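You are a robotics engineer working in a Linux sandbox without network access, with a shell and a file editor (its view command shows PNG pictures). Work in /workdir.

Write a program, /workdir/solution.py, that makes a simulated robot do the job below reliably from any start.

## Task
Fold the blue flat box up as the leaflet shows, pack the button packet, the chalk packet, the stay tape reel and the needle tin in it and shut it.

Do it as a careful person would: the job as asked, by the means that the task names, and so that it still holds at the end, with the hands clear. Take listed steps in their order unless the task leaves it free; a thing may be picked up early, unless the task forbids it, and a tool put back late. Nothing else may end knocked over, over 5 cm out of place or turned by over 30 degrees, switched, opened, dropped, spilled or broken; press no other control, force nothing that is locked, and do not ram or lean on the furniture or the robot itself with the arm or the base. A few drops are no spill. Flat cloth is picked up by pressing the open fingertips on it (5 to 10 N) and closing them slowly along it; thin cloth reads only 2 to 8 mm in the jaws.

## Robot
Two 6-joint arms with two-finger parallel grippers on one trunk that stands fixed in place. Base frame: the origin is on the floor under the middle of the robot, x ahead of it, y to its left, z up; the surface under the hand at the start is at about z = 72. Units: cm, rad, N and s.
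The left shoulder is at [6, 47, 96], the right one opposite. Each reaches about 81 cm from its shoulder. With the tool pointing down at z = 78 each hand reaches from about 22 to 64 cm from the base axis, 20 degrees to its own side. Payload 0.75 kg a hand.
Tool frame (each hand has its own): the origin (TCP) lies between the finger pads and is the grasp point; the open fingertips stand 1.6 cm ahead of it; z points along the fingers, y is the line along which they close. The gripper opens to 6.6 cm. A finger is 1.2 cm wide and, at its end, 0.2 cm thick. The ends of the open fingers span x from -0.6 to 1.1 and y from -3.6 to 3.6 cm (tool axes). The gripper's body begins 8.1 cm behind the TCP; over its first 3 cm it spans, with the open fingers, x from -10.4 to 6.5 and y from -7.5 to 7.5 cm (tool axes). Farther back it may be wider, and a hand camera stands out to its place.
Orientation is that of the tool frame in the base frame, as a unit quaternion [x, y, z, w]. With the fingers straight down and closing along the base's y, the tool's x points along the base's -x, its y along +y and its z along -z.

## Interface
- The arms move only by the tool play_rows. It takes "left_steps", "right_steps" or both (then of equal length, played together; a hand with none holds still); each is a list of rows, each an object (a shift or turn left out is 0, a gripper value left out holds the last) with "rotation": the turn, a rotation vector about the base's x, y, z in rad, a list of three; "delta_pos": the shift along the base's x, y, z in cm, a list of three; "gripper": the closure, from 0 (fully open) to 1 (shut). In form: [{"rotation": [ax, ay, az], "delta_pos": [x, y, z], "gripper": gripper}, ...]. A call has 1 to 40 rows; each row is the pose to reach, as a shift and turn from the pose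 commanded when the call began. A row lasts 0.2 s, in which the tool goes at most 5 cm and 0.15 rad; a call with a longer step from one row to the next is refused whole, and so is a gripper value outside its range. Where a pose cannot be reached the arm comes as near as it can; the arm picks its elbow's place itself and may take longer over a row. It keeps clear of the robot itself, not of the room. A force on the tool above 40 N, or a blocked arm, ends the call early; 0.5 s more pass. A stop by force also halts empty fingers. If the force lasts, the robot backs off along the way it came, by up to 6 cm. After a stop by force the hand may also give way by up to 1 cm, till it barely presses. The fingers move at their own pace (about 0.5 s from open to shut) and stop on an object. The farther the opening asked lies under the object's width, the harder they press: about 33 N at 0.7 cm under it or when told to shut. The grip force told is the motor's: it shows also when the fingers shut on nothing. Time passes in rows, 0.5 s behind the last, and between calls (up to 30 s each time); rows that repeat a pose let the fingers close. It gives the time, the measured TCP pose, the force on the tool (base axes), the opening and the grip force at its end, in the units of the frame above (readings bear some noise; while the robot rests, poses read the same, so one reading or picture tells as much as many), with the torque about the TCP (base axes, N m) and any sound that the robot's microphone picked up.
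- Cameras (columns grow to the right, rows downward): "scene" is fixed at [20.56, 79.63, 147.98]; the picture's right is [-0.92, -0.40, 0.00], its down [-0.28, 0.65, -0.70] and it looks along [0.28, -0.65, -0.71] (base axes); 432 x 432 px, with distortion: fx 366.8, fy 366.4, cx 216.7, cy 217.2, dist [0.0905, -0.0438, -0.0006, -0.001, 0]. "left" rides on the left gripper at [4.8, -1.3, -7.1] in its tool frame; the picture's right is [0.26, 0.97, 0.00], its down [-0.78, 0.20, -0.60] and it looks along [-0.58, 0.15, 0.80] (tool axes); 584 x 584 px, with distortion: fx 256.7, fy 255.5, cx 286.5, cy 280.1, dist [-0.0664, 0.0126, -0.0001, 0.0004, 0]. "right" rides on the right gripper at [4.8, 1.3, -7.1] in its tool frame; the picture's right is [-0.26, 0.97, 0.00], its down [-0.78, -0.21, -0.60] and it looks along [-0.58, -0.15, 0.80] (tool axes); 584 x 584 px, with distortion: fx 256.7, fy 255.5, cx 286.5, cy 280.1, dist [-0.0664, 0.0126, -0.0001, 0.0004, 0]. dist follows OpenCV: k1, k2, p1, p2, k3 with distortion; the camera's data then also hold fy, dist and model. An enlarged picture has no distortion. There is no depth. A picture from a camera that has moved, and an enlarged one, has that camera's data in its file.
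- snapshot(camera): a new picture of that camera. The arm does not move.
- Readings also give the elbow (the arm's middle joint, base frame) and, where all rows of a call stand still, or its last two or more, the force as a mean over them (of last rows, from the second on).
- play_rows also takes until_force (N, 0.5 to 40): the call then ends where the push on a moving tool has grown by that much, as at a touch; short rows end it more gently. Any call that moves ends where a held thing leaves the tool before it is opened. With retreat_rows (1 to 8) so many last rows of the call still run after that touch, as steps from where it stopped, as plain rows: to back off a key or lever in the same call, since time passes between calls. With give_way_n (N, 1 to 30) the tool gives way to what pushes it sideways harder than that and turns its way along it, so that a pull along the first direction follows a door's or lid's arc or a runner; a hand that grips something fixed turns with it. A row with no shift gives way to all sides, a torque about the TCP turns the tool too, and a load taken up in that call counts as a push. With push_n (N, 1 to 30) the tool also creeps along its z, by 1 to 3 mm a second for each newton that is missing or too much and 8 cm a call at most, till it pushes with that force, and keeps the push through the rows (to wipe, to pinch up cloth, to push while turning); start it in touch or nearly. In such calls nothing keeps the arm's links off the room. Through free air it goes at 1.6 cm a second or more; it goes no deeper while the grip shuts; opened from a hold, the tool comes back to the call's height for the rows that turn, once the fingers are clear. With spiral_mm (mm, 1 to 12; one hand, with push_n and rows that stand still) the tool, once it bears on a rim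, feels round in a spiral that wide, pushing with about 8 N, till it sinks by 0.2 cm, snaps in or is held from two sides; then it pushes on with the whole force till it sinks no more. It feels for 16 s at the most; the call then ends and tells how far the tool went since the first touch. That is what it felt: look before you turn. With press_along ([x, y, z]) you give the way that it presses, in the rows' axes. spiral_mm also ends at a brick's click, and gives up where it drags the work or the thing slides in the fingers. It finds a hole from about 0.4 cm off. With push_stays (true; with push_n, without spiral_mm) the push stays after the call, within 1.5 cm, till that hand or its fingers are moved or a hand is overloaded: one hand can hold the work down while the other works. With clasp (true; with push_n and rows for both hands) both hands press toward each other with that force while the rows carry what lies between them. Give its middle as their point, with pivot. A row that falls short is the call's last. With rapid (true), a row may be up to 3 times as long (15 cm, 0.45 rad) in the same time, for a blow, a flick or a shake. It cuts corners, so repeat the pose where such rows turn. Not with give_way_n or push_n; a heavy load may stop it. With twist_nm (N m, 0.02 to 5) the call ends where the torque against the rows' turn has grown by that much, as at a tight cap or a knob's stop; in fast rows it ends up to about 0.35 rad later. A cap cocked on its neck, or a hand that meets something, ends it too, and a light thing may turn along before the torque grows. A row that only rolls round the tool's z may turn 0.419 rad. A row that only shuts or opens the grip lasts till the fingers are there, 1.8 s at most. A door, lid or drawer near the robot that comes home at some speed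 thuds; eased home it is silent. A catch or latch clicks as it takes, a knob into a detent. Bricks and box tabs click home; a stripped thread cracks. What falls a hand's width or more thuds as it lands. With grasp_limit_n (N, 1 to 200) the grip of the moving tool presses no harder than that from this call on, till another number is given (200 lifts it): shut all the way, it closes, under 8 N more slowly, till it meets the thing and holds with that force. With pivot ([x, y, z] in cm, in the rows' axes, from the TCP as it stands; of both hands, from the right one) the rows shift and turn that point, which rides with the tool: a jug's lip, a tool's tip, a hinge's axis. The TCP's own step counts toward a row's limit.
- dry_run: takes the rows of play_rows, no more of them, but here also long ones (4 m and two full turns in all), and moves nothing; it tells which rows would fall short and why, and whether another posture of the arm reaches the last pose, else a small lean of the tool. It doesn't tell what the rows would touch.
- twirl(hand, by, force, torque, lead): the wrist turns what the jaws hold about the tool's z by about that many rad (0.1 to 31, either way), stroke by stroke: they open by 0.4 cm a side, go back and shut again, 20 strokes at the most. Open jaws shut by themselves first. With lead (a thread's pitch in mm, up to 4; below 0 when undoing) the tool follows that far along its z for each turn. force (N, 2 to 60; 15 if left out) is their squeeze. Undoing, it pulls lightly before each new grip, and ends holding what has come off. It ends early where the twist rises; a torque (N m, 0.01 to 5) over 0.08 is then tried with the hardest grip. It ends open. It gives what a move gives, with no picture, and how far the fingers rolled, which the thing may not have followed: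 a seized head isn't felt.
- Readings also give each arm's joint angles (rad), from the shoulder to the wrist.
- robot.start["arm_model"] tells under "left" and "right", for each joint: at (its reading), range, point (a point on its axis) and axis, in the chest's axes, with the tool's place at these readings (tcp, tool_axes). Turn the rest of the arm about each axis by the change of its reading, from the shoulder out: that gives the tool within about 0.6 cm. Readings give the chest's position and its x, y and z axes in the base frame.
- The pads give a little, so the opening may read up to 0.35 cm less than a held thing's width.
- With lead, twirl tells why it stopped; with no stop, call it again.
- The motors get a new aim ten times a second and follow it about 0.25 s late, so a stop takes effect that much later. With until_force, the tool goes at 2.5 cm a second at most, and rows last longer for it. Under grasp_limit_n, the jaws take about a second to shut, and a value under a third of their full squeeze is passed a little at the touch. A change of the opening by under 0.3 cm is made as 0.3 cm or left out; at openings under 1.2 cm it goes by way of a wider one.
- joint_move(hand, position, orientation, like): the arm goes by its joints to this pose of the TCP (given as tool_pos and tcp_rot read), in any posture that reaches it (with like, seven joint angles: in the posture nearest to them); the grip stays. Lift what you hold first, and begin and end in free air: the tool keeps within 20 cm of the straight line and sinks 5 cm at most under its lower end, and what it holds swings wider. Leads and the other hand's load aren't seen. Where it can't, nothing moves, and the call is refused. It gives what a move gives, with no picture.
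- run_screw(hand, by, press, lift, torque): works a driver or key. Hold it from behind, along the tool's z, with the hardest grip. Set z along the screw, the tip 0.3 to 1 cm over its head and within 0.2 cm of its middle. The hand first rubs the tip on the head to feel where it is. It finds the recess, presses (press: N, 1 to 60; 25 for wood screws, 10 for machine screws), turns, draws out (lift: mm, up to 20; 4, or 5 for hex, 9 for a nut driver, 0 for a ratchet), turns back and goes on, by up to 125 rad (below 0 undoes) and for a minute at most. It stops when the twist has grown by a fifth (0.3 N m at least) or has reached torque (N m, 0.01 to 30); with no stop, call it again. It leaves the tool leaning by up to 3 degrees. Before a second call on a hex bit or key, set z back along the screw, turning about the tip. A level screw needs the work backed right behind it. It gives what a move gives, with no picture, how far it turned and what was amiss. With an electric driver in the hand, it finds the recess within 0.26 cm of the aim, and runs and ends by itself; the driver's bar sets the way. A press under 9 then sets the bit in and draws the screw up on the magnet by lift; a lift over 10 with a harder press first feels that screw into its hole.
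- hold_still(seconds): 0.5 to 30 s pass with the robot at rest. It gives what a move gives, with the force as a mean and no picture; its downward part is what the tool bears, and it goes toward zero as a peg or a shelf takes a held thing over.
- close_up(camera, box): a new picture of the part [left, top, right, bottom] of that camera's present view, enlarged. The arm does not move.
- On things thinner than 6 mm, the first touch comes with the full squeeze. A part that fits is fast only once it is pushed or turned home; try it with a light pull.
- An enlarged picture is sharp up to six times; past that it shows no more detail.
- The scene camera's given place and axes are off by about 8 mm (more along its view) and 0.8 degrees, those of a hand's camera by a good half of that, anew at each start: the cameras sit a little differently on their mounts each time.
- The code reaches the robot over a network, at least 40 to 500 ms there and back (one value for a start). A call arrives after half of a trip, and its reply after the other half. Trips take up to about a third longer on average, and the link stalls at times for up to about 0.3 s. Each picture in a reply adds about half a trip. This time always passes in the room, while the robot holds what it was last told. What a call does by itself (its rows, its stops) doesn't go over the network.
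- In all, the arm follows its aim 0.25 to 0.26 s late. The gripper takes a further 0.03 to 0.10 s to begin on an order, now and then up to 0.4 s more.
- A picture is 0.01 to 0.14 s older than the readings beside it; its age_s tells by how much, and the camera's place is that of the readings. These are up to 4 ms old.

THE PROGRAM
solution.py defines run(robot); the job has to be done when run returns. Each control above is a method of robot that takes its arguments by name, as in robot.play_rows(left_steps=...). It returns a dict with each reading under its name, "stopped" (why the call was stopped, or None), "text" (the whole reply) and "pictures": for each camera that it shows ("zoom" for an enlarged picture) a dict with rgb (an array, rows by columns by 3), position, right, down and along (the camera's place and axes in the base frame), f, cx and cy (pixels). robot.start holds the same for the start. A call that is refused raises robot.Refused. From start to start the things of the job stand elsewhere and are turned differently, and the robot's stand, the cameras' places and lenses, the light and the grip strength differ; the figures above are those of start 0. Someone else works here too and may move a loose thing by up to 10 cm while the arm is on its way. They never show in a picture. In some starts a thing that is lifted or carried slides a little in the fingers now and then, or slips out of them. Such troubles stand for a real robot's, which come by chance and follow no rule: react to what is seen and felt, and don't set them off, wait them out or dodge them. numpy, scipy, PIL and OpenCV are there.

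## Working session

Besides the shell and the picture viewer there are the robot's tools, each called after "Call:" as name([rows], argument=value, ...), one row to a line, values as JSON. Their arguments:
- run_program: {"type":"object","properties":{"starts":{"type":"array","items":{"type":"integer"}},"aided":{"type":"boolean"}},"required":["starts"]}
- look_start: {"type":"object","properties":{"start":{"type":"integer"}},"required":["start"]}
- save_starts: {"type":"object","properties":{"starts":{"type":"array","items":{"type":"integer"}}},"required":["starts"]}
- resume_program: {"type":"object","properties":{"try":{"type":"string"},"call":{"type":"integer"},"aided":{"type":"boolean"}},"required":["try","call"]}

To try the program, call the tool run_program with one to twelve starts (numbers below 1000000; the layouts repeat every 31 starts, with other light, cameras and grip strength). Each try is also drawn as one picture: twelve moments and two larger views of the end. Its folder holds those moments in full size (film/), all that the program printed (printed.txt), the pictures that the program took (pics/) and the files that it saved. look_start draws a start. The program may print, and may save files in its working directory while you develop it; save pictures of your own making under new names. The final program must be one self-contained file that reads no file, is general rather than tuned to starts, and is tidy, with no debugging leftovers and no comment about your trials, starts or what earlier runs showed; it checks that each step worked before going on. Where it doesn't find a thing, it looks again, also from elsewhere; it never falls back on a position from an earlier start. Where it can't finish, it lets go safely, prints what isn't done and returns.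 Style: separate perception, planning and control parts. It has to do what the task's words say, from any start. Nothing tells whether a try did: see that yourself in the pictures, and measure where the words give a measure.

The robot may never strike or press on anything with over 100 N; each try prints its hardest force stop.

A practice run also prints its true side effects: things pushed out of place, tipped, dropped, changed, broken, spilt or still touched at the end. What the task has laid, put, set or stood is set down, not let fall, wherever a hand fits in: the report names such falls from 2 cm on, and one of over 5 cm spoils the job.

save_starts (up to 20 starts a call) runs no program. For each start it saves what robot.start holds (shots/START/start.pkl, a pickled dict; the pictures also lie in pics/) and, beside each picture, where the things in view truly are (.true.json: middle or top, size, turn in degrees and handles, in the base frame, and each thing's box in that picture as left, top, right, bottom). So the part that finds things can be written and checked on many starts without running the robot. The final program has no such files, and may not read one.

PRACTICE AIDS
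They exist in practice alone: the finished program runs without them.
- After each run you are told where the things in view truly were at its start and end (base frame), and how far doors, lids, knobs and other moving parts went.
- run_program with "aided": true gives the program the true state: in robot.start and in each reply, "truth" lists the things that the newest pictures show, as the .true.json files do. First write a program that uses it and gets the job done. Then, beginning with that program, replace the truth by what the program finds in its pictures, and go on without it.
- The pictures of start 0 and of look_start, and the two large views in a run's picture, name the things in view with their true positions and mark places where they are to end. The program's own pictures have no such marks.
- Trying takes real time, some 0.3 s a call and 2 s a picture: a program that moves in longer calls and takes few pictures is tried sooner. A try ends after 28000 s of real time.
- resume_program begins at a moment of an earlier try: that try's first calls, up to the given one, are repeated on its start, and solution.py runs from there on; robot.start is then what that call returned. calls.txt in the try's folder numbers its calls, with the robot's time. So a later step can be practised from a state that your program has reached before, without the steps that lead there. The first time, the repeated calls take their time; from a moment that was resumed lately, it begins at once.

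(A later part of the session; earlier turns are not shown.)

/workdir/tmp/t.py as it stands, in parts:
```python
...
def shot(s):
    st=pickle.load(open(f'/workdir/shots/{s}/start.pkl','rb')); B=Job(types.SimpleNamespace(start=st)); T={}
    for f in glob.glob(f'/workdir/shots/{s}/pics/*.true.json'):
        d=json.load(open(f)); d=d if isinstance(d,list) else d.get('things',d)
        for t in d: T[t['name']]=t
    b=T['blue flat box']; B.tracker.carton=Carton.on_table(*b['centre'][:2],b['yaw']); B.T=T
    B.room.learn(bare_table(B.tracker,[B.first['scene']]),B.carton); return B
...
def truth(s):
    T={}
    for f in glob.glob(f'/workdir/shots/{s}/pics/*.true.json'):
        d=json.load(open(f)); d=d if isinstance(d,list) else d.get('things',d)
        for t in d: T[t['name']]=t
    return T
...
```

```bash
cd /workdir; cat src/n_folder.py src/k_arm.py; cat dev/pk.py dev/dev.py
```

```text
# ---------------------------------------------------------------- control: folding

class Mishap(Exception):
    """A handling broke off; it may be tried again after a new look."""


class Folder(Bench):
    """Folds the blank up with the left hand, move by move, looking after each at what it has done."""

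    MOST_TRIES = {"pry": 14, "pinch": 8, "roll": 6, "squeeze": 7, "press": 7, "drag": 8}
    # For each stage of a pry: the forces down and inward on the carton, and the share of the squeeze.
    PRY_LOADS = [(25, 6, 0.9), (27, 6, 1.0), (27, 6, 1.0), (25, 4, 0.9), (21, 2, 0.7), (17, 0, 0.6)]
    PRY_SQUEEZES = (14, 12, 17)

    def __init__(self, robot):
        super().__init__(robot)
        self.tries = Counter()

    @property
    def locked(self):
        """The double wall's two tabs click as they go home."""
        return self.tries["press", "wall top"] >= (1 if self.body.clicks >= 2 else 5)

    def fold(self):
        while move := next_move(self.carton, self.tries, self.locked, self.room, self.left.linkage, self.left.joints):
            self.perform(move)

    def perform(self, move):
        arm = self.left
        if self.tries[move.key] >= (25 if move.goal else self.MOST_TRIES[move.skill]):
            raise Trouble(f"the {move.name} would not go where it should")
        way = self.reach(arm, move.plan)
        if way is None:
            return
        self.tries[move.key] += 1
        before = self.carton
        try:
            getattr(self, move.skill)(arm, way)
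        except Mishap:
            arm.unload()
            arm.grip(arm.opening + 2.0, grasp_limit_n=200)
            self.leave(arm, 4.0)
        after = before.changed(move.outcome, move.goal)
        spreads = {name: 3.0 for name in FOLDS if before.angles[name] > 3}
        spreads.update({name: 8 + 0.3 * abs(angle - before.angles[name]) for name, angle in move.outcome.items()})
        if move.outcome is LOCKED:
            spreads.update({name: 12.0 for name in lineage("inner wall")})
        halfway = before.changed(SPRUNG) if move.outcome is LOCKED else between(before, after, 0.5)
        self.look(arm, [after, halfway, before], 1.5, 8, spreads)

    @staticmethod
    def play(arm, poses, openings=None, **options):
        if not arm.play(poses, openings, **options):
            raise Mishap

    def descend(self, arm, way, pose, opening):
        """From over the way's start to this pose just short of the carton."""
        if not arm.glide(way.hover, pose, opening=opening, grasp_limit_n=200):
            raise Mishap
        arm.settle(pose, 0.15, 2)

    def pry(self, arm, way):
        axis, holding = way.crease.R[:, 1], 25 * EZ + 6 * way.crease.R[:, 0]

        def lean(degrees, closing=0.0):
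            over = Pose.about(arm.fingertip(-way.flip), -axis * np.radians(degrees))
            pose = over @ arm.loaded(0.6 * (arm.force - holding))
            return pose.shifted(-way.flip * pose.R[:, 1] * closing / 2)

        opening = way.openings[0] + 0.5
        above = pry_pose(way.crease, way.inset, way.leans[0] + 1.3, opening, way.flip, 0.4)
        self.descend(arm, way, above, opening)
        self.play(arm, [above.shifted(-0.65 * EZ)] * 2)
        arm.press(holding, 3.5)
        flat = way.states[0].angles[way.name] < 8
        for _ in range(5 * flat):
            if arm.torque @ axis > 0.25:
                break
            self.play(arm, [lean(0.9)])
        squeeze = self.PRY_SQUEEZES[(self.tries["pry", way.name] - 1) % len(self.PRY_SQUEEZES)]
        self.play(arm, [arm.pose], opening - 1.8, grasp_limit_n=9)
        for _ in range(7 * flat):
            if arm.torque @ axis < 0.12:
                break
            self.play(arm, [lean(-0.55)])
        seat = arm.opening - way.openings[0]
        for stage, (down, inward, share) in enumerate(self.PRY_LOADS):
            holding, width = down * EZ + inward * way.crease.R[:, 0], way.openings[stage + 1] + seat
            step = lean(way.leans[stage + 1] - way.leans[stage], way.openings[stage] - way.openings[stage + 1])
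            self.play(arm, [step], width - 1.6, grasp_limit_n=share * squeeze)
            if arm.opening < width - 1.0:
                break
        else:
            arm.wait(4)
        arm.play([arm.loaded(arm.force).shifted(0.3 * EZ)] * 2)
        clear = arm.pose.shifted(0.5 * EZ + 0.5 * way.flip * arm.pose.R[:, 1])
        arm.play([clear] * 2, min(FULL_OPENING, arm.opening + 1.4), grasp_limit_n=200)
        self.leave(arm, 5.0)

    def take(self, arm, way):
        """Slip the fingers round the panel's rim and shut them."""
        entry, first = way.poses[0], way.poses[1].shifted(0.1 * EZ)
        self.descend(arm, way, entry.shifted(-(way.hold.depth + 0.8) * entry.R[:, 2]), way.opening)
        if not arm.glide(entry, step=1.0):
            raise Mishap
        self.play(arm, [entry] * 2 + densified([entry, first], 0.6) + [first], 0.0)
        if arm.opening < 0.08 + way.hold.thickness / 2:
            raise Mishap

    def lead(self, arm, way):
        """Lead the pinched panel along the way's legs, keeping the carton pressed to the table where they ask."""
        lift = 0.1
        for leg in way.legs:
            lift = lift if leg.lift is None else leg.lift
            count = len(leg.states) - 1
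            for indices in np.array_split(np.arange(1, count + 1), max(1, round(count / leg.stage))):
                poses = [way.hold.pose(leg.states[index], way.flip).shifted(lift * EZ) for index in indices]
                self.play(arm, poses + poses[-1:], holding=True)
                if arm.opening < 0.08:
                    raise Mishap
                if leg.bear is not None:
                    lift += np.clip((arm.force[2] - leg.bear) / 30, -0.3, 0.4)
            if leg.press:
                arm.press(leg.press * EZ, 3.5)
            if leg.pause:
                arm.wait(leg.pause)
                if arm.force[2] > 10:
                    arm.unload()

    def pinch(self, arm, way):
        self.take(arm, way)
        self.lead(arm, way)
        arm.play([arm.pose] * 3, 2.2 + way.hold.thickness)
        self.leave(arm, way.hold.depth + 1.5)

    def drag(self, arm, way):
        self.descend(arm, way, way.poses[0].shifted(0.4 * EZ), 5.0)
        self.play(arm, [way.poses[0].shifted(-0.1 * EZ)] * 2)
        arm.press(14 * EZ, 4)
        for pose in way.poses[2::2] + way.poses[-1:] * 3:
            aim = Pose([*pose.p[:2], arm.pose.p[2] + np.clip((arm.force[2] - 14) / 30, -0.3, 0.3)], pose.R)
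            if not arm.glide(aim, step=1.0):
                raise Mishap
        arm.unload()
        self.leave(arm, 2.0)

    def roll(self, arm, way):
        self.body.clicks = self.tries["press", "wall top"] = self.tries["squeeze", "inner wall"] = 0
        self.take(arm, way)
        self.lead(arm, way)
        lift = 0.0
        for last, (finger, *key) in zip(way.keys, way.keys[1:]):
            (_, height), elevation, opening = key
            count = int(max(abs(elevation - last[2]) / 6, abs(opening - last[3]) / 0.4, 2)) + 1
            rows = list(zip(*(np.linspace(a, b, count + 1)[1:] for a, b in zip(last[1:], key))))
            rows += rows[-1:] * 2
            poses = [fork_pose(way.crease, way.flip, finger, *row).shifted(lift * EZ) for row in rows]
            self.play(arm, poses, [row[-1] for row in rows])
            changing_fingers = height > 4 and elevation > 60 and opening < 4
            lift = np.clip(lift + (arm.force[2] - 14) / 40, -0.25, 0.5) if changing_fingers else 0.0
        self.clamp(arm, way)

    def squeeze(self, arm, way):
        self.descend(arm, way, way.poses[0].shifted(5.2 * EZ), 5.0)
        if not arm.glide(way.poses[0], step=1.0):
            raise Mishap
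        self.clamp(arm, way)

    def clamp(self, arm, way):
        """Squeeze the foot of the double wall and rock the hand: the tabs slide over the floor and into their slots."""
        def rocked(degrees):
            return fork_pose(way.crease, way.flip, 1, (CARD / 2, 1.1), 90 + degrees, 1.2)

        self.play(arm, [rocked(0)] * 3, 0.0)
        if arm.opening < 0.5:
            raise Mishap
        for rock in (9, -4, 11, -4):
            if arm.opening > 0.95:
                self.play(arm, [Pose.about(way.crease.p, way.crease.R[:, 1] * np.radians(rock)) @ rocked(0)] * 3)
        self.play(arm, [rocked(4)] * 3 + [rocked(-2)] + [rocked(-8)] * 3)
        arm.play([rocked(-8)] * 3 + [rocked(-3).shifted(EZ)], 2.8)
        self.leave(arm, 5.5)

    def press(self, arm, way):
        self.descend(arm, way, way.poses[0].shifted(0.1 * EZ), 1.5)
        self.play(arm, [way.poses[0].shifted(-0.6 * EZ)] * 2)
        for force in (12, 24):
            arm.press(force * EZ, 4.0)
        arm.unload()
        self.leave(arm, 2.0)


# ---------------------------------------------------------------- control: the arms

class Body:
    """The link to the robot, with its latest readings."""

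    def __init__(self, robot):
        self.robot, self.readings, self.clicks = robot, dict(robot.start), 0

    def call(self, control, **arguments):
        try:
            reply = getattr(self.robot, control)(**arguments)
        except self.robot.Refused as refusal:
            raise Trouble(f"{control} was refused: {refusal}") from None
        self.readings.update(reply)
        self.clicks += sum(line.count("click") for line in reply["text"].splitlines() if line.startswith("heard"))
        return reply

    def joints(self, hand):
        return np.array(self.readings[hand + "_joint angles"])[JOINTS]

    def read_pose(self, hand):
        return Pose(self.readings[hand + "_tool_pos"],
                    Rotation.from_quat(self.readings[hand + "_tcp_rot"]).as_matrix())

    def picture(self, camera, data):
        return Picture(camera, data, None if camera == "scene" else self.joints(camera))


class Arm:
    """One arm, driven in true poses: the tracker's joint offsets are taken out of every command."""

    def __init__(self, body, tracker, hand):
        self.body, self.tracker, self.hand = body, tracker, hand
        self.linkage = tracker.linkages[hand]

    @property
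    def joints(self):
        return self.body.joints(self.hand) + self.tracker.offsets(self.hand)

    @property
    def pose(self):
        as_read = self.linkage.tool(self.body.joints(self.hand))
        return self.linkage.tool(self.joints) @ as_read.inverse() @ self.body.read_pose(self.hand)

    @property
    def opening(self):
        return self.body.readings[self.hand + "_grip_width"]

    @property
    def is_holding(self):
        return self.opening > 1.2 and self.body.readings[self.hand + "_grip_force"] > 3

    @property
    def force(self):
        return np.array(self.body.readings[self.hand + "_wrist_force"])

    @property
    def torque(self):
        return np.array(self.body.readings[self.hand + "_wrist_torque"])

    def fingertip(self, side):
        return self.pose([TIP_X, side * self.opening / 2, TIP_Z])

    def play(self, poses, openings=None, holding=False, **options):
        """Pass through the poses, one to a row; False if stopped by a force or, when holding, by a lost grip."""
        joints, _ = self.linkage.track(np.array([pose.p for pose in poses]), np.array([pose.R for pose in poses]),
                                       self.joints)
        anchor = last = self.body.read_pose(self.hand)
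        aims = []
        for q, opening in zip(joints, np.broadcast_to(np.nan if openings is None else openings, len(poses))):
            aim = self.linkage.tool(q - self.tracker.offsets(self.hand))
            aims += [(pose, opening) for pose in densified([last, aim], ROW_SHIFT, ROW_TURN)]
            last = aim
        releases = 0 if holding else 3
        while aims:
            rows = []
            for aim, opening in aims[:40]:
                rows.append({"delta_pos": (aim.p - anchor.p).tolist(),
                             "rotation": rotvec_of(aim.R @ anchor.R.T).tolist()})
                if np.isfinite(opening):
                    rows[-1]["gripper"] = float(np.clip(1 - opening / FULL_OPENING, 0, 1))
            stopped = self.body.call("play_rows", **{self.hand + "_steps": rows}, **options)["stopped"]
            if not stopped:
                anchor, aims = aim, aims[40:]
            elif releases and "left the tool" in stopped:
                anchor, releases = self.body.read_pose(self.hand), releases - 1
                aims = aims[np.argmin([pose_gap(anchor, pose) for pose, _ in aims[:40]]):]
            else:
                return False
        return True

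    def glide(self, *poses, step=2.0, opening=None, rest=1, **options):
        """Go straight from pose to pose, at most step cm to a row."""
        path = densified([self.pose, *poses], step)
        return self.play(path + path[-1:] * rest, opening, **options)

    def settle(self, pose, within=0.12, tries=4):
        """Take out what the soft joints leave of a move."""
        for _ in range(tries):
            if pose_gap(self.pose, pose) < within:
                break
            self.glide(pose)

    def loaded(self, force):
        """The pose to command so that the tool, held where it is, pushes with this much more force."""
        tool, points, axes = self.linkage.chain(self.joints)
        torques = np.cross(axes, tool.p - points) @ np.asarray(force) / 100
        return self.linkage.tool(self.joints + torques / JOINT_STIFFNESS) @ tool.inverse() @ self.pose

    def press(self, force, within=2.5):
        """Bear down on what the tool touches till it pushes back with this force; False if it does not."""
        for _ in range(6):
            missing = force - self.force
            if np.linalg.norm(missing) < within:
                return True
            self.play([self.loaded(-0.8 * missing) if self.force[2] > 7 else self.pose.shifted(-0.25 * EZ)] * 2)
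        return False

    def unload(self):
        self.play([self.loaded(self.force)] * 2)

    def wait(self, seconds):
        self.body.call("hold_still", seconds=seconds)

    def grip(self, opening, **options):
        return self.play([self.pose], opening, **options)

    def swing(self, joints):
        """Go through free air to a posture; False if the robot finds no way there."""
        as_read = joints - self.tracker.offsets(self.hand)
        pose = self.linkage.tool(as_read)
        try:
            reply = self.body.call("joint_move", hand=self.hand, position=pose.p.tolist(),
                                   orientation=Rotation.from_matrix(pose.R).as_quat().tolist(),
                                   like=np.insert(as_read, 2, 0.0).tolist())
        except Trouble:
            return False
        if reply["stopped"]:
            raise Trouble("the arm met something on its way")
        return True

    def snapshot(self):
        picture = self.body.picture(self.hand, self.body.call("snapshot", camera=self.hand)["pictures"][self.hand])
        picture.hide_fingers(self.tracker.mount(self.hand), self.opening, 6)
        if self.is_holding:
            picture.hide_load(self.tracker.mount(self.hand))
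        return picture
ITEMS=('button packet','needle tin','chalk packet','stay tape reel')
def item_truth(n):
    t=TRUTH.get(n); return f"T({t['centre'][0]},{t['centre'][1]},{t['centre'][2]} y{t['yaw']:.0f} t{t['tilt']}){'' if n in FRESH else '?'}" if t else ''
_find=TopView.find; SC=[0]
def find(V,item):
    r=_find(V,item); SC[0]=r[1]; return r
TopView.find=find
_spot=Packer.spot; SAVED=[None]
def spot(B,item,picture,middle,radius):
    r=_spot(B,item,picture,middle,radius); t=TRUTH.get(item.name)
    log(f"  #{B.body.robot._n-1+OFFSET[0]} spot {item.name[:6]} {picture.camera[0]} r{radius:.0f} {SC[0]:.2f}",(f"at {item.pose.p.round(1)} err {(item.pose.p+[0,0,.85]-t['centre']).round(1) if t else ''} {'' if item.is_round or not t else round(wrap_deg(2*(item.pose.yaw-t['yaw']))/2)} {'IN %s'%item.place.p.round(1) if item.place else ''}" if r else 'NO '+item_truth(item.name)))
    if SAVED[0] is not picture and (PICS or not r or SC[0]<.75): SAVED[0]=picture; save(picture.rgb,'spot_'+item.name[:4])
    return r
Packer.spot=spot; PICS=False
_transfer=Packer.transfer
def transfer(B,item,arm,way):
    checkpoint(B,f't{B.count:02d}',quiet=True); B.count+=1; NOTE[:]=[]
    log(f"t{B.count-1:02d} #{B.body.robot._n-1+OFFSET[0]} {item.name} {arm.hand} lean {np.degrees(np.arccos(-way.poses[0].R[2,2])):.0f} e{way.merit(arm.linkage,B.room)[1][0]:.2f} to {B.carton.pose.inverse()(way.foot.p).round(1)}")
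    try: _transfer(B,item,arm,way)
    finally: log('   ',' '.join(NOTE),item_truth(item.name),diffs(B))
Packer.transfer=transfer
_cal=Packer.calibrate
def calibrate(B,arm):
    _cal(B,arm); log(f"#{B.body.robot._n-1+OFFSET[0]} calibrated",np.degrees(B.tracker.offsets(arm.hand)).round(1),B.tracker.errors[BLOCK[arm.hand]][6:9].round(2),'sd',np.degrees(np.sqrt(np.diag(B.tracker.cov)[BLOCK[arm.hand]][:6])).round(2),diffs(B))
Packer.calibrate=calibrate
def nr(B): return f"#{B.body.robot._n-1+OFFSET[0]}"
def lid_truth(): return ' '.join(f"{ABBR[n]}={TRUTH[n]['now']:.0f}{'' if n in FRESH else '?'}" for n in ('back wall','lid','lid flap','left lid wing','right lid wing') if n in TRUTH and 'now' in TRUTH[n])
def lid_est(B): return ' '.join(f"{ABBR[n]}{B.carton.angles[n]:.0f}" for n in ('back wall','lid','lid flap'))
_see=Job.see_lid; _close=Job.close_lid; _press_lid=Job.press_lid; _let=Bench.let_go; _trace=Job.trace; _fc=follow_carton; TR=[]
def follow_carton(prior,pictures):
    r=_fc(prior,pictures); TR.append((r,pictures)); del TR[:-3]; return r
def see_lid(B,cartons,pictures):
    _see(B,cartons,pictures); log('  ',nr(B),'see',[f"{lid_slope(t.carton):.0f}:{rim_share(t,p):.2f}+{rim_share(t,p,'lid'):.2f}" for t,p in TR[-len(cartons):]],lid_est(B),'|',lid_truth())
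    for p in TR[-1][1][-2:]: save(draw(p,B.tracker.camera(p)[0],B.carton),'see')
def trace(B,arm,keys,step):
    for k in keys:
        _trace(B,arm,[k],step); NOTE.append(f"{TRUTH['lid']['now']+TRUTH['back wall']['now']:.0f}/{TRUTH['lid flap']['now']:.0f}{'' if 'lid flap' in FRESH else '?'}" if 'lid' in TRUTH else '')
def close_lid(B):
    checkpoint(B,f'c{B.count:02d}',quiet=True); B.count+=1; NOTE[:]=[]; log(f'c{B.count-1:02d}',nr(B),'close')
    try: _close(B)
    finally:
        log('   ',' '.join(NOTE)); log('   ',f'v{LAST[0]}:{LAST[1]:.2f}',lid_est(B),'|',lid_truth(),diffs(B)[:32])
        for p in TR[-1][1][-2:]: save(draw(p,B.tracker.camera(p)[0],B.carton),'shut')
def press_lid(B):
    _press_lid(B); log(nr(B),'press lid',lid_est(B),'|',lid_truth())
def let_go(B):
    log(nr(B),'LET GO',sys.exc_info()[1]); _let(B)
Job.see_lid=see_lid; Job.close_lid=close_lid; Job.press_lid=press_lid; Bench.let_go=let_go; Job.trace=trace
def whole(B):
    if not globals().get('CK'): B.survey(); log(diffs(B))
    if not any(i.pose for i in B.items): B.persist(B.fold); checkpoint(B,'folded')
    if not all(i.place for i in B.items): B.persist(B.pack); checkpoint(B,'packed')
    B.persist(B.shut); log('undone',B.undone())


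import sys, pickle, time, base64, zlib, traceback
np.set_printoptions(precision=2, suppress=True, linewidth=170)
LOG=open('log.txt','w'); TRUTH={}; FRESH=[]; NV=[0]
def log(*a):
    print(*a,file=LOG); LOG.flush()
def short(n): return n.replace('blue flat box','').strip() or 'box'
ABBR={n:''.join(w[0] for w in n.split()).upper() for n in FOLDS}; ABBR['lid']='LID'; ABBR['lid flap']='FLAP'
_call=Body.call; CALLS=[]
def _logged(self,control,**a):
    try: r=_call(self,control,**a)
    except Trouble as t: log('   REFUSED',str(t)[:100],{k:np.round(v,2) for k,v in a.items() if k in('position','like')},self.readings['left_joint angles']); raise
    CALLS.append((control,a,{k:v for k,v in r.items() if k not in('pictures','truth')}))
    if r.get('truth'):
        FRESH[:]=[short(t['name']) for t in r['truth']]
        for t in r['truth']: TRUTH[short(t['name'])]=t
    extra=[l[:130] for l in r['text'].split('\n') if not l.startswith(('left_','right_','chest','clock','left joints','right joints','stops so far')) and 'as much as was asked' not in l]
    if control in('play_rows','joint_move','hold_still') and (extra or r['stopped']): log('   !',self.robot._n-1+OFFSET[0],control,r['stopped'] or '',[e for e in extra if not r['stopped'] or r['stopped'][:20] not in e])
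    return r
Body.call=_logged
def fmt(angles): return ' '.join(f'{ABBR[n]}={v:.0f}' for n,v in angles.items() if abs(v)>1.5)
def truth_line():
    if 'box' not in TRUTH: return ''
    b=TRUTH['box']; return f"T({b['centre'][0]},{b['centre'][1]},{b['yaw']:.0f}{' tilt %d'%b['tilt'] if b['tilt'] else ''}) "+fmt({n:TRUTH[n]['now'] for n in FOLDS if n in FRESH and 'now' in TRUTH[n]})
def est(B,tag=''):
    c=B.carton; log(f"#{B.body.robot._n-1} {tag} E({c.pose.p[0]:.1f},{c.pose.p[1]:.1f},{c.pose.yaw:.1f}) {fmt(c.angles)} | {truth_line()}")
def state(B,arm,tag,frame,aim=None):
    p=frame.inverse()@arm.pose; s=''
    if aim is not None: s=f'err {frame.R.T@(arm.pose.p-aim.p)} {np.degrees(frame.R.T@rotvec_of(arm.pose.R@aim.R.T)).round(1)}'
    log(f"#{B.body.robot._n-1} {tag} tip {p([TIP_X,0,TIP_Z])} {s} F {(frame.R.T@arm.force).round(0)} w {arm.opening} g {B.body.readings[arm.hand+'_grip_force']:.0f} | {truth_line()}")
def draw(pic,cam,carton):
    im=pic.rgb.copy(); ch,pts,J,e=edge_evidence(pic,cam,carton,3)
    for uv,m in zip(pic.project(pts,cam),e): cv2.circle(im,tuple(int(v) for v in uv*16),16,(255,255,0) if abs(m)<2.5 else (255,0,0),-1,cv2.LINE_AA,4)
    return im
def save(im,tag):
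    NV[0]+=1; cv2.imwrite(f'v_{NV[0]:03d}_{tag}.jpg',im[...,::-1])
DRAW=False; VERB=0; LAST=[]
_conv=is_convincing
def is_convincing(tracker,pictures,folds):
    r=_conv(tracker,pictures,folds); LAST[:]=[len(pictures),rim_share(tracker,pictures)]
    if not r: log('   unsure',len(pictures),f'{LAST[1]:.2f}',{ABBR[n]:(round(tracker.carton.angles[n]),*map(int,tracker.agreement(pictures,fold=n))) for n in folds})
    if DRAW or not r:
        for p in pictures[-2 if len(pictures)==2 else -1:]: save(draw(p,tracker.camera(p)[0],tracker.carton),'fit')
    return r
_perform=Folder.perform; _glance=Bench.glance; _play=Arm.play; _easiest=easiest; EASE=[None]; NM=[0]; STOP=[None]
def easiest(*a):
    r=_easiest(*a); EASE[0]=(r[0],round(r[2],2)); return r
def diffs(B):
    c=B.carton; b=TRUTH.get('box'); o=[]
    for n in FOLDS:
        t=TRUTH[n].get('now') if n in TRUTH and n in FRESH else None
        if abs(c.angles[n])>2.5 or abs(t or 0)>2.5: o.append(f"{ABBR[n]}{c.angles[n]:.0f}"+(f"/{t:.0f}" if t is not None and abs(t-c.angles[n])>2.5 else '' if t is not None else '?'))
    return f"({c.pose.p[0]:.1f},{c.pose.p[1]:.1f},{c.pose.yaw:.0f})"+(f"[{b['centre'][0]-c.pose.p[0]:.1f},{b['centre'][1]-c.pose.p[1]:.1f},{wrap_deg(b['yaw']-c.pose.yaw):.0f}] " if b else ' ')+' '.join(o)
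class Halt(Exception): pass
def perform(B,move):
    if STOP[0] and STOP[0](B,move): raise Halt
    checkpoint(B,f'm{B.count:02d}',quiet=True); n=B.body.robot._n-1+OFFSET[0]; B.count+=1; NOTE[:]=[]
    try: _perform(B,move)
    finally: log(f"m{B.count-1:02d} #{n} {move.skill} {ABBR.get(move.name,'')}{'>(%.0f,%.0f,%.0f)'%(*move.goal.p[:2],move.goal.yaw) if move.goal else ''} {' '.join(NOTE)} v{LAST[0]}:{LAST[1]:.2f} {diffs(B)}")
LAST[:]=[0,0]; NOTE=[]
def glance(B,arm,*a):
    NOTE.append(f'e{EASE[0]}'); p=B.carton.pose; r=_glance(B,arm,*a); g=pose_gap(p,B.carton.pose)
    if not r or g>.15: NOTE.append(f'glance {g:.2f}' if r else 'MOVED')
    return r
def play(arm,poses,*a,**k):
    r=_play(arm,poses,*a,**k)
    if VERB: R=arm.tracker.carton.pose.R; P=arm.tracker.carton.pose.inverse()@arm.pose; log(f"  #{arm.body.robot._n-1+OFFSET[0]} {arm.hand[0]} {sys._getframe(1).f_code.co_name[:5]}/{sys._getframe(2).f_code.co_name[:5]} tip {P([TIP_X,0,TIP_Z])} el {np.degrees(np.arcsin(-arm.pose.R[2,2])):.0f} B {arm.tracker.carton.pose.R.T[:2]@(np.array(TRUTH['box']['centre'])-arm.tracker.carton.pose.p) if 'box' in TRUTH else ''}{TRUTH['box']['tilt'] if 'box' in TRUTH else ''} F {(R.T@arm.force).round()} M {(R.T@arm.torque).round(1)} w {arm.opening} | "+(truth_line() if VERB is True else ' '.join(f"{ABBR[n]}={TRUTH[n]['now']:.0f}" for n in FOLDS if ABBR[n] in VERB and n in FRESH)))
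    return r
Folder.perform=perform; Bench.glance=glance; Arm.play=play; Bench.count=0
def _mis(self,*a): NOTE.append('MISHAP:'+sys._getframe(1).f_code.co_name+'/'+sys._getframe(2).f_code.co_name)
Mishap.__init__=_mis
def peek(B,point,size=28,tag='peek'):
    w=B.first['scene']; cam=B.tracker.camera(w)[0]; uv=w.project(np.array(point,float),cam); h=size/2*w.focal[0]/np.linalg.norm(point-cam.p)
    c=np.clip(uv-h,0,w.size-1-2*h); r=B.body.call('close_up',camera='scene',box=[int(v) for v in(*c,*(c+2*h))]); save(r['pictures']['zoom']['rgb'],tag)
def handpic(B,arm,tag='hand'): save(B.body.call('snapshot',camera=arm.hand)['pictures'][arm.hand]['rgb'],tag)
def checkpoint(B,name,extra=None,quiet=False):
    B.body.call('hold_still',seconds=0.5); n=B.body.robot._n-1
    t=B.tracker; pose=lambda p:(p.p,p.R)
    d=dict(errors=t.errors,cov=t.cov,carton=(pose(t.carton.pose),t.carton.angles),truth=TRUTH,fresh=FRESH,room=B.room.__dict__,extra=extra,more=dict(count=B.count,tries=dict(B.tries),clicks=B.body.clicks,board=pose(B.board) if B.board else None,items=[(i.pose and pose(i.pose),i.place and pose(i.place)) for i in getattr(B,'items',[])]),readings={k:v for k,v in B.body.readings.items() if k.startswith(('left_','right_'))},start=B.start)
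    open(f'ck_{name}_{n+OFFSET[0]}.pkz','wb').write(zlib.compress(pickle.dumps(d)))
    if not quiet: log('checkpoint',name,n+OFFSET[0])
OFFSET=[0]
class Shim:
    def __init__(s,robot,start): s.__dict__.update(_r=robot,start=start)
    def __getattr__(s,k): return getattr(s._r,k)
def begin(robot,cls=None):
    cls=cls or Folder
    if not globals().get('CK'):
        B=cls(robot); B.start={k:v for k,v in robot.start.items() if k!='truth'}
        B.start['pictures']={k:{**v,'rgb':np.zeros_like(v['rgb'])} for k,v in B.start['pictures'].items()}
        for t in robot.start.get('truth',[]): TRUTH[short(t['name'])]=t; FRESH.append(short(t['name']))
        return B
    d=pickle.loads(zlib.decompress(base64.b64decode(CK))); B=cls(Shim(robot,d['start'])); B.start=d['start']; B.body.readings.update(d['readings'])
    t=B.tracker; t.errors=d['errors']; t.cov=d['cov']; t.carton=Carton(Pose(*d['carton'][0]),d['carton'][1]); TRUTH.update(d['truth']); FRESH[:]=d['fresh']; B.room.__dict__.update(d['room']); B.extra=d['extra']
    m=d.get('more')
    if m: B.count=m['count']; B.tries=Counter(m['tries']); B.body.clicks=m['clicks']; B.board=Pose(*m['board']) if m['board'] else None
    for i,(a,b) in zip(getattr(B,'items',[]),(m or {}).get('items',[])): i.pose=a and Pose(*a); i.place=b and Pose(*b)
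    OFFSET[0]=CKN-(robot._n-1)
    return B
def run(robot):
    t0=time.time(); B=begin(robot,globals().get('Job'))
    try: experiment(B)
    except Halt: log('halt')
    except Trouble as t: log('TROUBLE',t)
    except Exception: log(traceback.format_exc())
    pickle.dump(CALLS,open('calls.pkl','wb'))
    log(f"end #{robot._n-1} clock {B.body.readings['clock']} real {time.time()-t0:.0f}")
```

```bash
cd /workdir; cat src/a_base.py src/c_robot.py src/g_table.py | head -280
```

```text
import copy
from collections import Counter
from contextlib import suppress
from itertools import combinations, islice, permutations

import cv2
import numpy as np
from scipy.spatial.transform import Rotation


class Trouble(Exception):
    """A step did not work out."""


# ---------------------------------------------------------------- geometry

EX, EY, EZ = np.eye(3)


def unit(v):
    v = np.asarray(v, float)
    return v / np.linalg.norm(v)


def turn(rotvec):
    return cv2.Rodrigues(np.asarray(rotvec, float))[0]


def turn_deg(axis, degrees):
    return turn(unit(axis) * np.radians(degrees))


def rotvec_of(matrix):
    return Rotation.from_matrix(matrix).as_rotvec()


def sind(degrees):
    return np.sin(np.radians(degrees))


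def cosd(degrees):
    return np.cos(np.radians(degrees))


def wrap_deg(degrees):
    return (degrees + 180.0) % 360.0 - 180.0


def axes_from(z, y):
    """The frame with this z whose y is as near as may be to the given one."""
    z = unit(z)
    y = unit(np.asarray(y, float) - z * np.dot(y, z))
    return np.column_stack([np.cross(y, z), y, z])


class Pose:
    """A rigid placement: position p and axes R."""

    def __init__(self, p=(0, 0, 0), R=None):
        self.p = np.array(p, float)
        self.R = np.eye(3) if R is None else np.array(R, float)

    def __matmul__(self, other):
        return Pose(self.p + self.R @ other.p, self.R @ other.R)

    def __call__(self, points):
        return np.asarray(points, float) @ self.R.T + self.p

    def inverse(self):
        return Pose(-self.R.T @ self.p, self.R.T)

    def shifted(self, shift):
        return Pose(self.p + shift, self.R)

    def toward(self, other, share):
        spin = turn(share * rotvec_of(other.R @ self.R.T))
        return Pose(self.p + share * (other.p - self.p), spin @ self.R)

    @property
    def yaw(self):
        return np.degrees(np.arctan2(self.R[1, 0], self.R[0, 0]))

    @staticmethod
    def about(point, rotvec):
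        R = turn(rotvec)
        return Pose(point - R @ point, R)


def anticlockwise(polygon):
    polygon = np.array(polygon, float)
    return polygon if cv2.contourArea(np.float32(polygon), True) > 0 else polygon[::-1]


def inside_polygon(points, polygon):
    """Which of the 2D points lie in the convex, counter-clockwise polygon, as depth inside it."""
    along = np.roll(polygon, -1, 0) - polygon
    inward = np.column_stack([-along[:, 1], along[:, 0]]) / np.linalg.norm(along, axis=1)[:, None]
    return (points @ inward.T - (polygon * inward).sum(1)).min(1)


def pose_gap(a, b):
    """Distance in cm, with a degree of turn counting as a millimetre."""
    return float(np.hypot(np.linalg.norm(a.p - b.p), 0.1 * np.degrees(np.linalg.norm(rotvec_of(a.R @ b.R.T)))))


def densified(poses, step, turn_step=None):
    """The way through the poses, less the first, in steps of at most so many cm and a matching turn."""
    path = []
    for a, b in zip(poses, poses[1:]):
        angle = np.linalg.norm(rotvec_of(a.R @ b.R.T))
        count = int(max(np.linalg.norm(b.p - a.p) / step, angle / (turn_step or min(0.12, 0.12 * step)))) + 1
        path += [a.toward(b, share) for share in np.arange(1, count + 1) / count]
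    return path


# ---------------------------------------------------------------- the robot's design

JOINTS = [0, 1, 3, 4, 5, 6]
JOINT_STIFFNESS = np.array([45.0, 265.0, 227.0, 30.0, 45.0, 10.0])
ROW_SHIFT, ROW_TURN = 4.8, 0.145
FULL_OPENING = 6.6
TIP_X, TIP_Z = 0.3, 1.6
FINGER_SECTIONS = [(TIP_Z, -0.2, 0.8, 0.2), (-2.5, -1.1, 1.9, 1.7), (-6.6, -1.8, 3.2, 3.3)]


def finger_corners(opening, side):
    """Corners of one wedge-shaped finger in the tool frame, from the tip back."""
    return np.array([[x, side * (opening / 2 + out), z] for z, low, high, thick in FINGER_SECTIONS
                     for x, out in ((high, 0), (low, 0), (low, thick), (high, thick))])


def spin(axis, angles):
    """Turns about the y (1) or z (2) axis for an array of angles."""
    a, b = (axis + 1) % 3, (axis + 2) % 3
    R = np.zeros(np.shape(angles) + (3, 3))
    R[..., axis, axis] = 1
    R[..., a, a] = R[..., b, b] = np.cos(angles)
    R[..., b, a] = np.sin(angles)
    R[..., a, b] = -R[..., b, a]
    return R


class Linkage:
    """An arm with a swivel, two pitch joints and a roll-pitch-roll wrist."""

    def __init__(self, model, chest):
        points, at = np.array(model["point"])[JOINTS], np.array(model["at"])[JOINTS]
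        self.low, self.high = np.array(model["range"])[JOINTS].T
        self.sense = np.sign(model["axis"][0][2])
        self.shoulder = points[1] + chest
        self.upper = (spin(2, self.sense * at[0]) @ spin(1, at[1])).T @ (points[2] - points[1]) * [1, 0, 1]
        self.fore = np.linalg.norm(points[4] - points[2])
        self.hand = np.linalg.norm(model["tcp"] - points[4])

    def chain(self, q):
        """The tool's pose, with a point on each joint's axis and that axis."""
        R, point, points, axes = np.eye(3), self.shoulder, [], []
        links = [0 * EZ, self.upper, self.fore * EZ, 0 * EZ, 0 * EZ, self.hand * EZ]
        for angle, axis, link in zip(q, self.sense * np.outer([1, 0, 0, 1, 0, 1], EZ) + np.outer(
                [0, 1, 1, 0, 1, 0], EY), links):
            points.append(point)
            axes.append(R @ axis)
            R = R @ turn(axis * angle)
            point = point + R @ link
        return Pose(point, R), np.array(points), np.array(axes)

    def tool(self, q):
        return self.chain(q)[0]

    def solve(self, p, R):
        """Joint angles for arrays of poses (elbow up, wrist bent forward) and the spare reach in cm."""
        span = p - self.hand * R[..., 2] - self.shoulder
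        far, upper = np.linalg.norm(span, axis=-1), np.linalg.norm(self.upper)
        bearing = np.arctan2(span[..., 1], span[..., 0])
        slope = np.arctan2(np.hypot(span[..., 0], span[..., 1]), span[..., 2])
        rise = np.arccos(np.clip((upper ** 2 + far ** 2 - self.fore ** 2) / (2 * upper * far), -1, 1))
        fall = np.arccos(np.clip((self.fore ** 2 + far ** 2 - upper ** 2) / (2 * self.fore * far), -1, 1))
        pitch = slope - rise - np.arctan2(self.upper[0], self.upper[2])
        M = np.swapaxes(spin(2, bearing) @ spin(1, slope + fall), -1, -2) @ R
        q = np.stack([self.sense * bearing, pitch, slope + fall - pitch,
                      self.sense * np.arctan2(M[..., 1, 2], M[..., 0, 2]),
                      np.arccos(np.clip(M[..., 2, 2], -1, 1)),
                      self.sense * np.arctan2(M[..., 2, 1], -M[..., 2, 0])], -1)
        return q, upper + self.fore - far

    @staticmethod
    def flipped(q):
        """The other wrist posture for the same pose."""
        q = q * [1, 1, 1, 1, -1, 1] + [0, 0, 0, np.pi, 0, np.pi]
        return (q + np.pi) % (2 * np.pi) - np.pi

    def nearest(self, q, like):
        """Of the postures equal to q, the one nearest to like; rolls may come out past their limits."""
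        options = [like + (option - like + np.pi) % (2 * np.pi) - np.pi for option in (q, self.flipped(q))]
        first = np.abs(options[0] - like).sum(-1) <= np.abs(options[1] - like).sum(-1)
        return np.where(first[..., None], *options)

    def track(self, p, R, start):
        """Joint angles along paths (second last axis of p), carried on from the start posture."""
        q, spare = self.solve(p, R)
        for step in range(q.shape[-2]):
            q[..., step, :] = start = self.nearest(q[..., step, :], start)
        return q, spare

    def slack(self, q):
        return np.minimum(q - self.low, self.high - q).min(-1)


# ---------------------------------------------------------------- perception: the free table

def tints(rgb):
    """Colour without brightness: green against red, and yellow against blue."""
    red, green, blue = np.log(np.moveaxis(np.float32(rgb), -1, 0) + 8)
    return np.stack([green - red, (red + green) / 2 - blue], -1)


def covered_cells(outlines):
    mask = np.zeros(GRID_X.shape, np.uint8)
    for outline in outlines:
        cv2.fillConvexPoly(mask, cv2.convexHull(np.int32((outline[:, :2] - GRID_ORIGIN) / CELL * 16)), 1, shift=4)
    return mask


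def bare_table(tracker, pictures):
    """The grid cells at which some picture shows the green that the table has round the carton."""
    under = covered_cells(tracker.carton.corners().values())
    around = cv2.dilate(under, disc(14)) > cv2.dilate(under, disc(3))
    bare = np.zeros(GRID_X.shape, bool)
    for picture in pictures:
        tint = seen_from_above(picture, tracker.camera(picture)[0], tints(picture.smooth))
        greenish = around & (tint[..., 0] > 0.12)
        if greenish.sum() > 100:
            table = np.median(tint[greenish], 0)
            along, across = tint @ unit(table), tint @ unit([-table[1], table[0]])
            bare |= (along > 0.35 * np.linalg.norm(table)) & (np.abs(across) < 0.6 * along)
    return cv2.morphologyEx(cv2.morphologyEx(np.uint8(bare), cv2.MORPH_CLOSE, disc(1)), cv2.MORPH_OPEN, disc(3))


BOARD_SIDE, BOARD_Z = 17.0, TABLE_Z + 0.8


def rectangle(length, width):
    return np.array([(1, -1, 0), (1, 1, 0), (-1, 1, 0), (-1, -1, 0)]) * [length / 2, width / 2, 0]


def find_board(tracker, pictures, bare):
    """The pose of the wooden board, a square of warm colour with bare table round it; None if there is none."""
    warm = seen = 0.0
    for picture in pictures:
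        camera, tint = tracker.camera(picture)[0], tints(picture.smooth)
        wood = (tint[..., 0] < 0.0) & (tint[..., 1] > 0.2)
        warm += seen_from_above(picture, camera, np.float32(wood * (1 - picture.hidden)), BOARD_Z)
        seen += seen_from_above(picture, camera, np.float32(1 - picture.hidden), BOARD_Z)
    enclosed = cv2.morphologyEx(bare, cv2.MORPH_CLOSE, disc(28))
    votes = warm / (seen + 0.5) * enclosed - 0.5 * bare
    score, yaw, place = shape_matches(votes, [rectangle(BOARD_SIDE, BOARD_SIDE)], np.arange(0, 90, 4.0))[0]
    return Pose([*place, BOARD_Z], turn_deg(EZ, yaw)) if score > 0.2 else None
```

```bash
cd /workdir; cat > tmp/lay.py <<'E'
exec(open('/workdir/tmp/t.py').read())
for s in range(20):
    T=truth(s); print(s,'; '.join(f"{n[:14]} ({t['centre'][0]:.0f},{t['centre'][1]:.0f},y{t['yaw']:.0f})" for n,t in T.items() if 'centre' in t and not any(k in n for k in('packet','reel','tin','side','ear','wall','lid','wing'))))
E
python3 tmp/lay.py
```

```text
0 blue flat box (44,20,y26); trimmings boar (54,-24,y144)
1 blue flat box (29,12,y-90)
2 blue flat box (42,27,y-20); trimmings boar (37,-12,y-166)
3 blue flat box (40,34,y31); trimmings boar (40,-9,y-127)
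4 blue flat box (35,21,y29); trimmings boar (32,-10,y-75)
5 blue flat box (42,19,y-25); trimmings boar (40,-24,y-119)
6 blue flat box (50,35,y25); trimmings boar (45,-0,y-64)
7 blue flat box (36,27,y-66); trimmings boar (36,-16,y-164)
8 blue flat box (32,28,y-14); trimmings boar (40,1,y98)
9 blue flat box (50,28,y4); trimmings boar (45,-6,y4)
10 blue flat box (36,34,y-107); trimmings boar (37,2,y104)
11 blue flat box (39,26,y14)
12 blue flat box (27,33,y-71); trimmings boar (30,4,y-101)
13 blue flat box (33,23,y-115); trimmings boar (37,-12,y154)
14 blue flat box (29,27,y-19); trimmings boar (35,-4,y-177)
15 blue flat box (39,12,y-16); trimmings boar (37,-20,y172)
16 blue flat box (38,11,y-20); trimmings boar (36,-22,y87)Traceback (most recent call last):
  File "/workdir/tmp/lay.py", line 3, in <module>
    T=truth(s); print(s,'; '.join(f"{n[:14]} ({t['centre'][0]:.0f},{t['centre'][1]:.0f},y{t['yaw']:.0f})" for n,t in T.items() if 'centre' in t and not any(k in n for k in('packet','reel','tin','side','ear','wall','lid','wing'))))
                        ~~~~~~~~~^^^^^^^^^^^^^^^^^^^^^^^^^^^^^^^^^^^^^^^^^^^^^^^^^^^^^^^^^^^^^^^^^^^^^^^^^^^^^^^^^^^^^^^^^^^^^^^^^^^^^^^^^^^^^^^^^^^^^^^^^^^^^^^^^^^^^^^^^^^^^^^^^^^^^^^^^^^^^^^^^^^^^^^^^^^^^^^^^^^^^^^^^^^^^^^^^^^^
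  File "/workdir/tmp/lay.py", line 3, in <genexpr>
    T=truth(s); print(s,'; '.join(f"{n[:14]} ({t['centre'][0]:.0f},{t['centre'][1]:.0f},y{t['yaw']:.0f})" for n,t in T.items() if 'centre' in t and not any(k in n for k in('packet','reel','tin','side','ear','wall','lid','wing'))))
                                                                                          ~^^^^^^^
KeyError: 'yaw'
```

```bash
cd /workdir; cat src/b_carton.py; python3 - <<'E'
exec(open('/workdir/tmp/t.py').read())
B=shot(6); L=B.tracker.linkages['right']; print(L.upper,np.linalg.norm(L.upper),L.fore,L.hand,L.shoulder,L.low,L.high)
E
```

```text
# ---------------------------------------------------------------- the carton's design

TABLE_Z = 72.0
CARD = 0.3


class Panel:
    """One stiff piece of the blank, in the blank's flat coordinates (x across, y toward the lid)."""

    def __init__(self, parent, hinge, out, outline):
        self.parent = parent
        self.hinge = np.array([*hinge, 0.0])
        self.out = np.array([*out, 0.0])
        self.axis = np.cross(self.out, EZ)
        self.outline = anticlockwise(outline)
        self.length = float((self.outline @ self.out[:2]).max() - self.hinge @ self.out)


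def mirrored(points, sign):
    return [(sign * x, y) for x, y in points]


def both_halves(points):
    return list(points) + mirrored(points, -1)[::-1]


def design_panels():
    panels = {
        "floor": Panel(None, (0, 0), (0, 1), both_halves([(9.15, -7.4), (9.15, 7.4)])),
        "front wall": Panel("floor", (0, -7.4), (0, -1), both_halves([(9.2, -12.1), (9.2, -7.4)])),
        "wall top": Panel("front wall", (0, -12.1), (0, -1), both_halves([(8.8, -12.8), (8.8, -12.1)])),
        "inner wall": Panel("wall top", (0, -12.8), (0, -1), both_halves([(8.55, -17.27), (8.83, -12.8)])),
        "back wall": Panel("floor", (0, 7.4), (0, 1), both_halves([(9.15, 7.4), (9.15, 12.1)])),
        "lid": Panel("back wall", (0, 12.1), (0, 1), both_halves([(8.75, 12.1), (8.75, 25.85)])),
        "lid flap": Panel("lid", (0, 25.85), (0, 1), both_halves([(8.2, 25.85), (7.15, 29.85)])),
    }
    for name, s in (("left", -1), ("right", 1)):
        panels[name + " side"] = Panel("floor", (s * 9.15, 0), (s, 0), mirrored(
            [(9.15, -7.05), (13.85, -7.05), (13.85, 7.05), (9.15, 7.05)], s))
        panels[name + " front ear"] = Panel(name + " side", (s * 11.55, -7.05), (0, -1), mirrored(
            [(9.45, -7.05), (9.45, -13.05), (12.7, -13.05), (13.7, -11.0), (13.7, -7.05)], s))
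        panels[name + " back ear"] = Panel(name + " side", (s * 11.55, 7.05), (0, 1), mirrored(
            [(9.5, 7.05), (13.7, 7.05), (13.7, 10.5), (12.7, 12.45), (9.5, 12.45)], s))
        panels[name + " lid wing"] = Panel("lid", (s * 8.7, 20.3), (s, 0), mirrored(
            [(8.7, 12.7), (9.4, 12.8), (10.2, 13.3), (11.0, 14.2), (11.8, 15.4), (12.6, 17.0),
             (12.6, 23.7), (8.7, 25.2)], s))
    return panels


PANELS = design_panels()
FOLDS = [name for name in PANELS if name != "floor"]
TAB_SPAN = (3.2, 6.85)
SLOTS = [np.array(mirrored([(3.2, -6.95), (6.85, -6.95), (6.85, -6.5), (3.2, -6.5)], s)) for s in (-1, 1)]


def lineage(name):
    """The creases between the floor and this panel."""
    return [] if name == "floor" else lineage(PANELS[name].parent) + [name]


SIDES, EARS, WINGS = ([name for name in FOLDS if name.endswith(kind)] for kind in ("side", "ear", "wing"))
LOCKED = {name: 90.0 for name in lineage("inner wall") + SIDES + [ear for ear in EARS if "front" in ear]}


def is_rolled(carton):
    """The front wall stays upright only when its inner wall is rolled down over the ears."""
    return carton.angles["front wall"] > 79


def hinge_frame(name, along=0.0):
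    """In flat coordinates: origin on the crease, x out over the panel, z out of its inner face."""
    panel = PANELS[name]
    return Pose(panel.hinge + along * panel.axis, np.column_stack([panel.out, -panel.axis, EZ]))


class Carton:
    """Where the carton is (pose of its floor's mid-plane) and how far each crease is folded."""

    def __init__(self, pose, angles=None):
        self.pose = pose
        self.angles = {name: 0.0 for name in FOLDS}
        self.angles.update(angles or {})

    @staticmethod
    def on_table(x, y, yaw, angles=None):
        return Carton(Pose([x, y, TABLE_Z + CARD / 2], turn_deg(EZ, yaw)), angles)

    def changed(self, angles=None, pose=None):
        return Carton(pose or self.pose, {**self.angles, **(angles or {})})

    def placements(self):
        """For each panel, the pose that takes its flat coordinates to the base frame."""
        placed = {"floor": self.pose}
        for name in FOLDS:
            panel = PANELS[name]
            placed[name] = placed[panel.parent] @ Pose.about(panel.hinge, panel.axis * np.radians(self.angles[name]))
        return placed

    def crease(self, name, along=0.0):
        """The crease's frame in the base frame, as it rides on the parent panel."""
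        return self.placements()[PANELS[name].parent] @ hinge_frame(name, along)

    def corners(self):
        placed = self.placements()
        return {name: placed[name](np.pad(PANELS[name].outline, ((0, 0), (0, 1)))) for name in PANELS}


# ---------------------------------------------------------------- the things to be packed

ITEM_HEIGHT = 1.7


class Item:
    """A thing to pack: its size, the range of its tints, and where it lies (pose of the middle of its foot)."""

    def __init__(self, name, length, width, green, yellow):
        self.name, self.length, self.width, self.green, self.yellow = name, length, width, green, yellow
        self.is_round, self.pose, self.place = length == width, None, None

    def has_tint(self, tint):
        low, high = zip(self.green, self.yellow)
        return ((tint > low) & (tint < high)).all(-1)

    def outline(self, count=40):
        """Points round the rim, and the outward direction at each."""
        if self.is_round:
            normals = spin(2, np.arange(count) * 2 * np.pi / count)[..., 0]
            return normals * self.width / 2, normals
        normals = np.repeat([EX, EY, -EX, -EY], count // 4, axis=0)
        along = np.cross(EZ, normals) * np.tile(np.linspace(-0.85, 0.85, count // 4), 4)[:, None]
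        return (normals + along) * [self.length / 2, self.width / 2, 0], normals


def wanted_items():
    return [Item("button packet", 5.2, 3.8, (-3.0, -0.42), (-0.5, 3.0)),
            Item("needle tin", 4.1, 4.1, (0.2, 3.0), (-0.6, 0.6)),
            Item("chalk packet", 4.8, 4.2, (-0.3, 0.12), (-0.1, 3.0)),
            Item("stay tape reel", 4.4, 4.4, (-0.2, 0.1), (-0.3, 0.25))]
[ 5.96 -0.   30.  ] 30.583045869939777 29.999283324772943 19.977091880451468 [  6.   -46.99  96.  ] [-3.05 -1.82  0.03 -3.05 -1.83 -3.05] [3.05 1.22 3.11 3.05 2.2  3.05]
```

```bash
cd /workdir; sed -n 1,172p src/d_vision.py | grep -n -A22 "def .*rim" | head -70; grep -n "rim_points\|berth" src/*.py | cut -c1-150
```

```text
78:def design_rim(spacing=0.45):
79-    """Points along all panel edges: panel, place, outward direction and the panel across a crease."""
80-    names, rim = list(PANELS), []
81-    for name, panel in PANELS.items():
82-        joined = [other for other in names if PANELS[other].parent == name or panel.parent == other]
83-        holes = [anticlockwise(slot)[::-1] for slot in SLOTS] if name == "floor" else []
84-        for outline in [panel.outline] + holes:
85-            for a, b in zip(outline, np.roll(outline, -1, 0)):
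86-                count = int(np.linalg.norm(b - a) / spacing)
87-                outward = unit([b[1] - a[1], a[0] - b[0]])
88-                for share in (np.arange(count) + 0.5) / max(count, 1):
89-                    point = a + share * (b - a)
90-                    if name == "inner wall" and outward[1] < -0.9 and TAB_SPAN[0] < abs(point[0]) < TAB_SPAN[1]:
91-                        continue
92-                    across = [other for other in joined
93-                              if inside_polygon((point + 0.05 * outward)[None], PANELS[other].outline)[0] > 0]
94-                    rim.append((names.index(name), [*point, 0], [*outward, 0], names.index((across + [name])[0])))
95-    return [np.array(column) for column in zip(*rim)]
96-
97-
98-RIM_PANEL, RIM_POINT, RIM_OUTWARD, RIM_ACROSS = design_rim()
99-RIM_MOVED_BY = np.array([[fold in lineage(name) for fold in FOLDS] for name in PANELS])[RIM_PANEL]
100-
--
102:def visible_rim(carton, eye):
103-    """The rim points at which a blue face ends as seen from the eye: indices, places, outward steps, normals."""
104-    placed = list(carton.placements().values())
105-    R, p = np.array([q.R for q in placed]), np.array([q.p for q in placed])
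106-    facing = np.sign(((eye - p) * R[:, :, 2]).sum(1))
107-    normal = R[RIM_PANEL, :, 2] * facing[RIM_PANEL, None]
108-    points = np.einsum("nij,nj->ni", R[RIM_PANEL], RIM_POINT) + p[RIM_PANEL] + normal * CARD / 2
109-    outward = np.einsum("nij,nj->ni", R[RIM_PANEL], RIM_OUTWARD)
110-    sight = eye - points
111-    keep = (RIM_ACROSS == RIM_PANEL) | (facing[RIM_ACROSS] != facing[RIM_PANEL])
112-    keep &= (sight * normal).sum(1) > 0.12 * np.linalg.norm(sight, axis=1)
113-    for index, (panel, pose) in enumerate(zip(PANELS.values(), placed)):
114-        start, way = pose.inverse()(points), sight @ pose.R
115-        share = (facing[index] * CARD / 2 - start[:, 2]) / np.where(np.abs(way[:, 2]) < 1e-6, 1e-6, way[:, 2])
116-        hit = start[:, :2] + share[:, None] * way[:, :2]
117-        blocks = (share * np.linalg.norm(sight, axis=1) > 0.25) & (share < 1) & (RIM_PANEL != index)
118-        keep &= ~(blocks & (inside_polygon(hit, panel.outline) > -0.15))
119-    chosen = np.flatnonzero(keep)
120-    return chosen, points[chosen], outward[chosen], normal[chosen]
121-
122-
123-def find_edges(picture, pixels, normals, reach):
124-    """How far along each normal the blue really ends (nan where no clear edge lies within reach)."""
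src/h_reach.py:64:    def berth(self, points):
src/i_sites.py:9:def rim_points(carton, every=3):
src/i_sites.py:23:    return max(TABLE_Z + 9, rim_points(carton)[:, 2].max() + 4.5)
src/i_sites.py:38:        return min(hand_gap(pose, rim_points(state)) for pose, state in pairs[::2] + pairs[-1:]) > 0.2
src/i_sites.py:42:        points = np.vstack([rim_points(state, 5) for state in states])
src/i_sites.py:63:    middle = rim_points(carton).mean(0)
src/i_sites.py:74:        self.travels, self.yaws = (grid[:, :3] - rim_points(carton).mean(0)) * [1, 1, 0], grid[:, 3]
src/i_sites.py:77:        self.keep(room.berth(self.moved(rim_points(carton, 5))) > 1.0)
src/i_sites.py:90:            roomy = np.minimum(self.room.berth(self.moved(way.outline())) / 4,
src/i_sites.py:101:        points = rim_points(self.carton, 7)
src/i_sites.py:102:        berths = self.room.berth(np.einsum("gsij,nj->gsni", turns, points) + shifts[:, :, None])
src/i_sites.py:104:        return np.where(berths.min(1) >= np.minimum(0.5, berths[:, 0] - 0.3), np.max(eases, 0), -1.0)
src/j_moves.py:244:    middle = rim_points(carton).mean(0)
src/l_packing.py:25:    things = np.vstack([rim_points(carton, 1)] + [other.pose(other.outline()[0] + ITEM_HEIGHT * EZ) for other in others])
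src/l_packing.py:53:    yaw, points, ways = Pose(R=end.R @ start.R.T).yaw, rim_points(carton), []
src/m_bench.py:34:        points = rim_points(self.carton)
src/m_bench.py:103:            pictures.append(self.scene_picture(rim_points(self.carton)))
src/m_bench.py:129:                pictures.append(self.scene_picture(rim_points(self.carton), 90))
```

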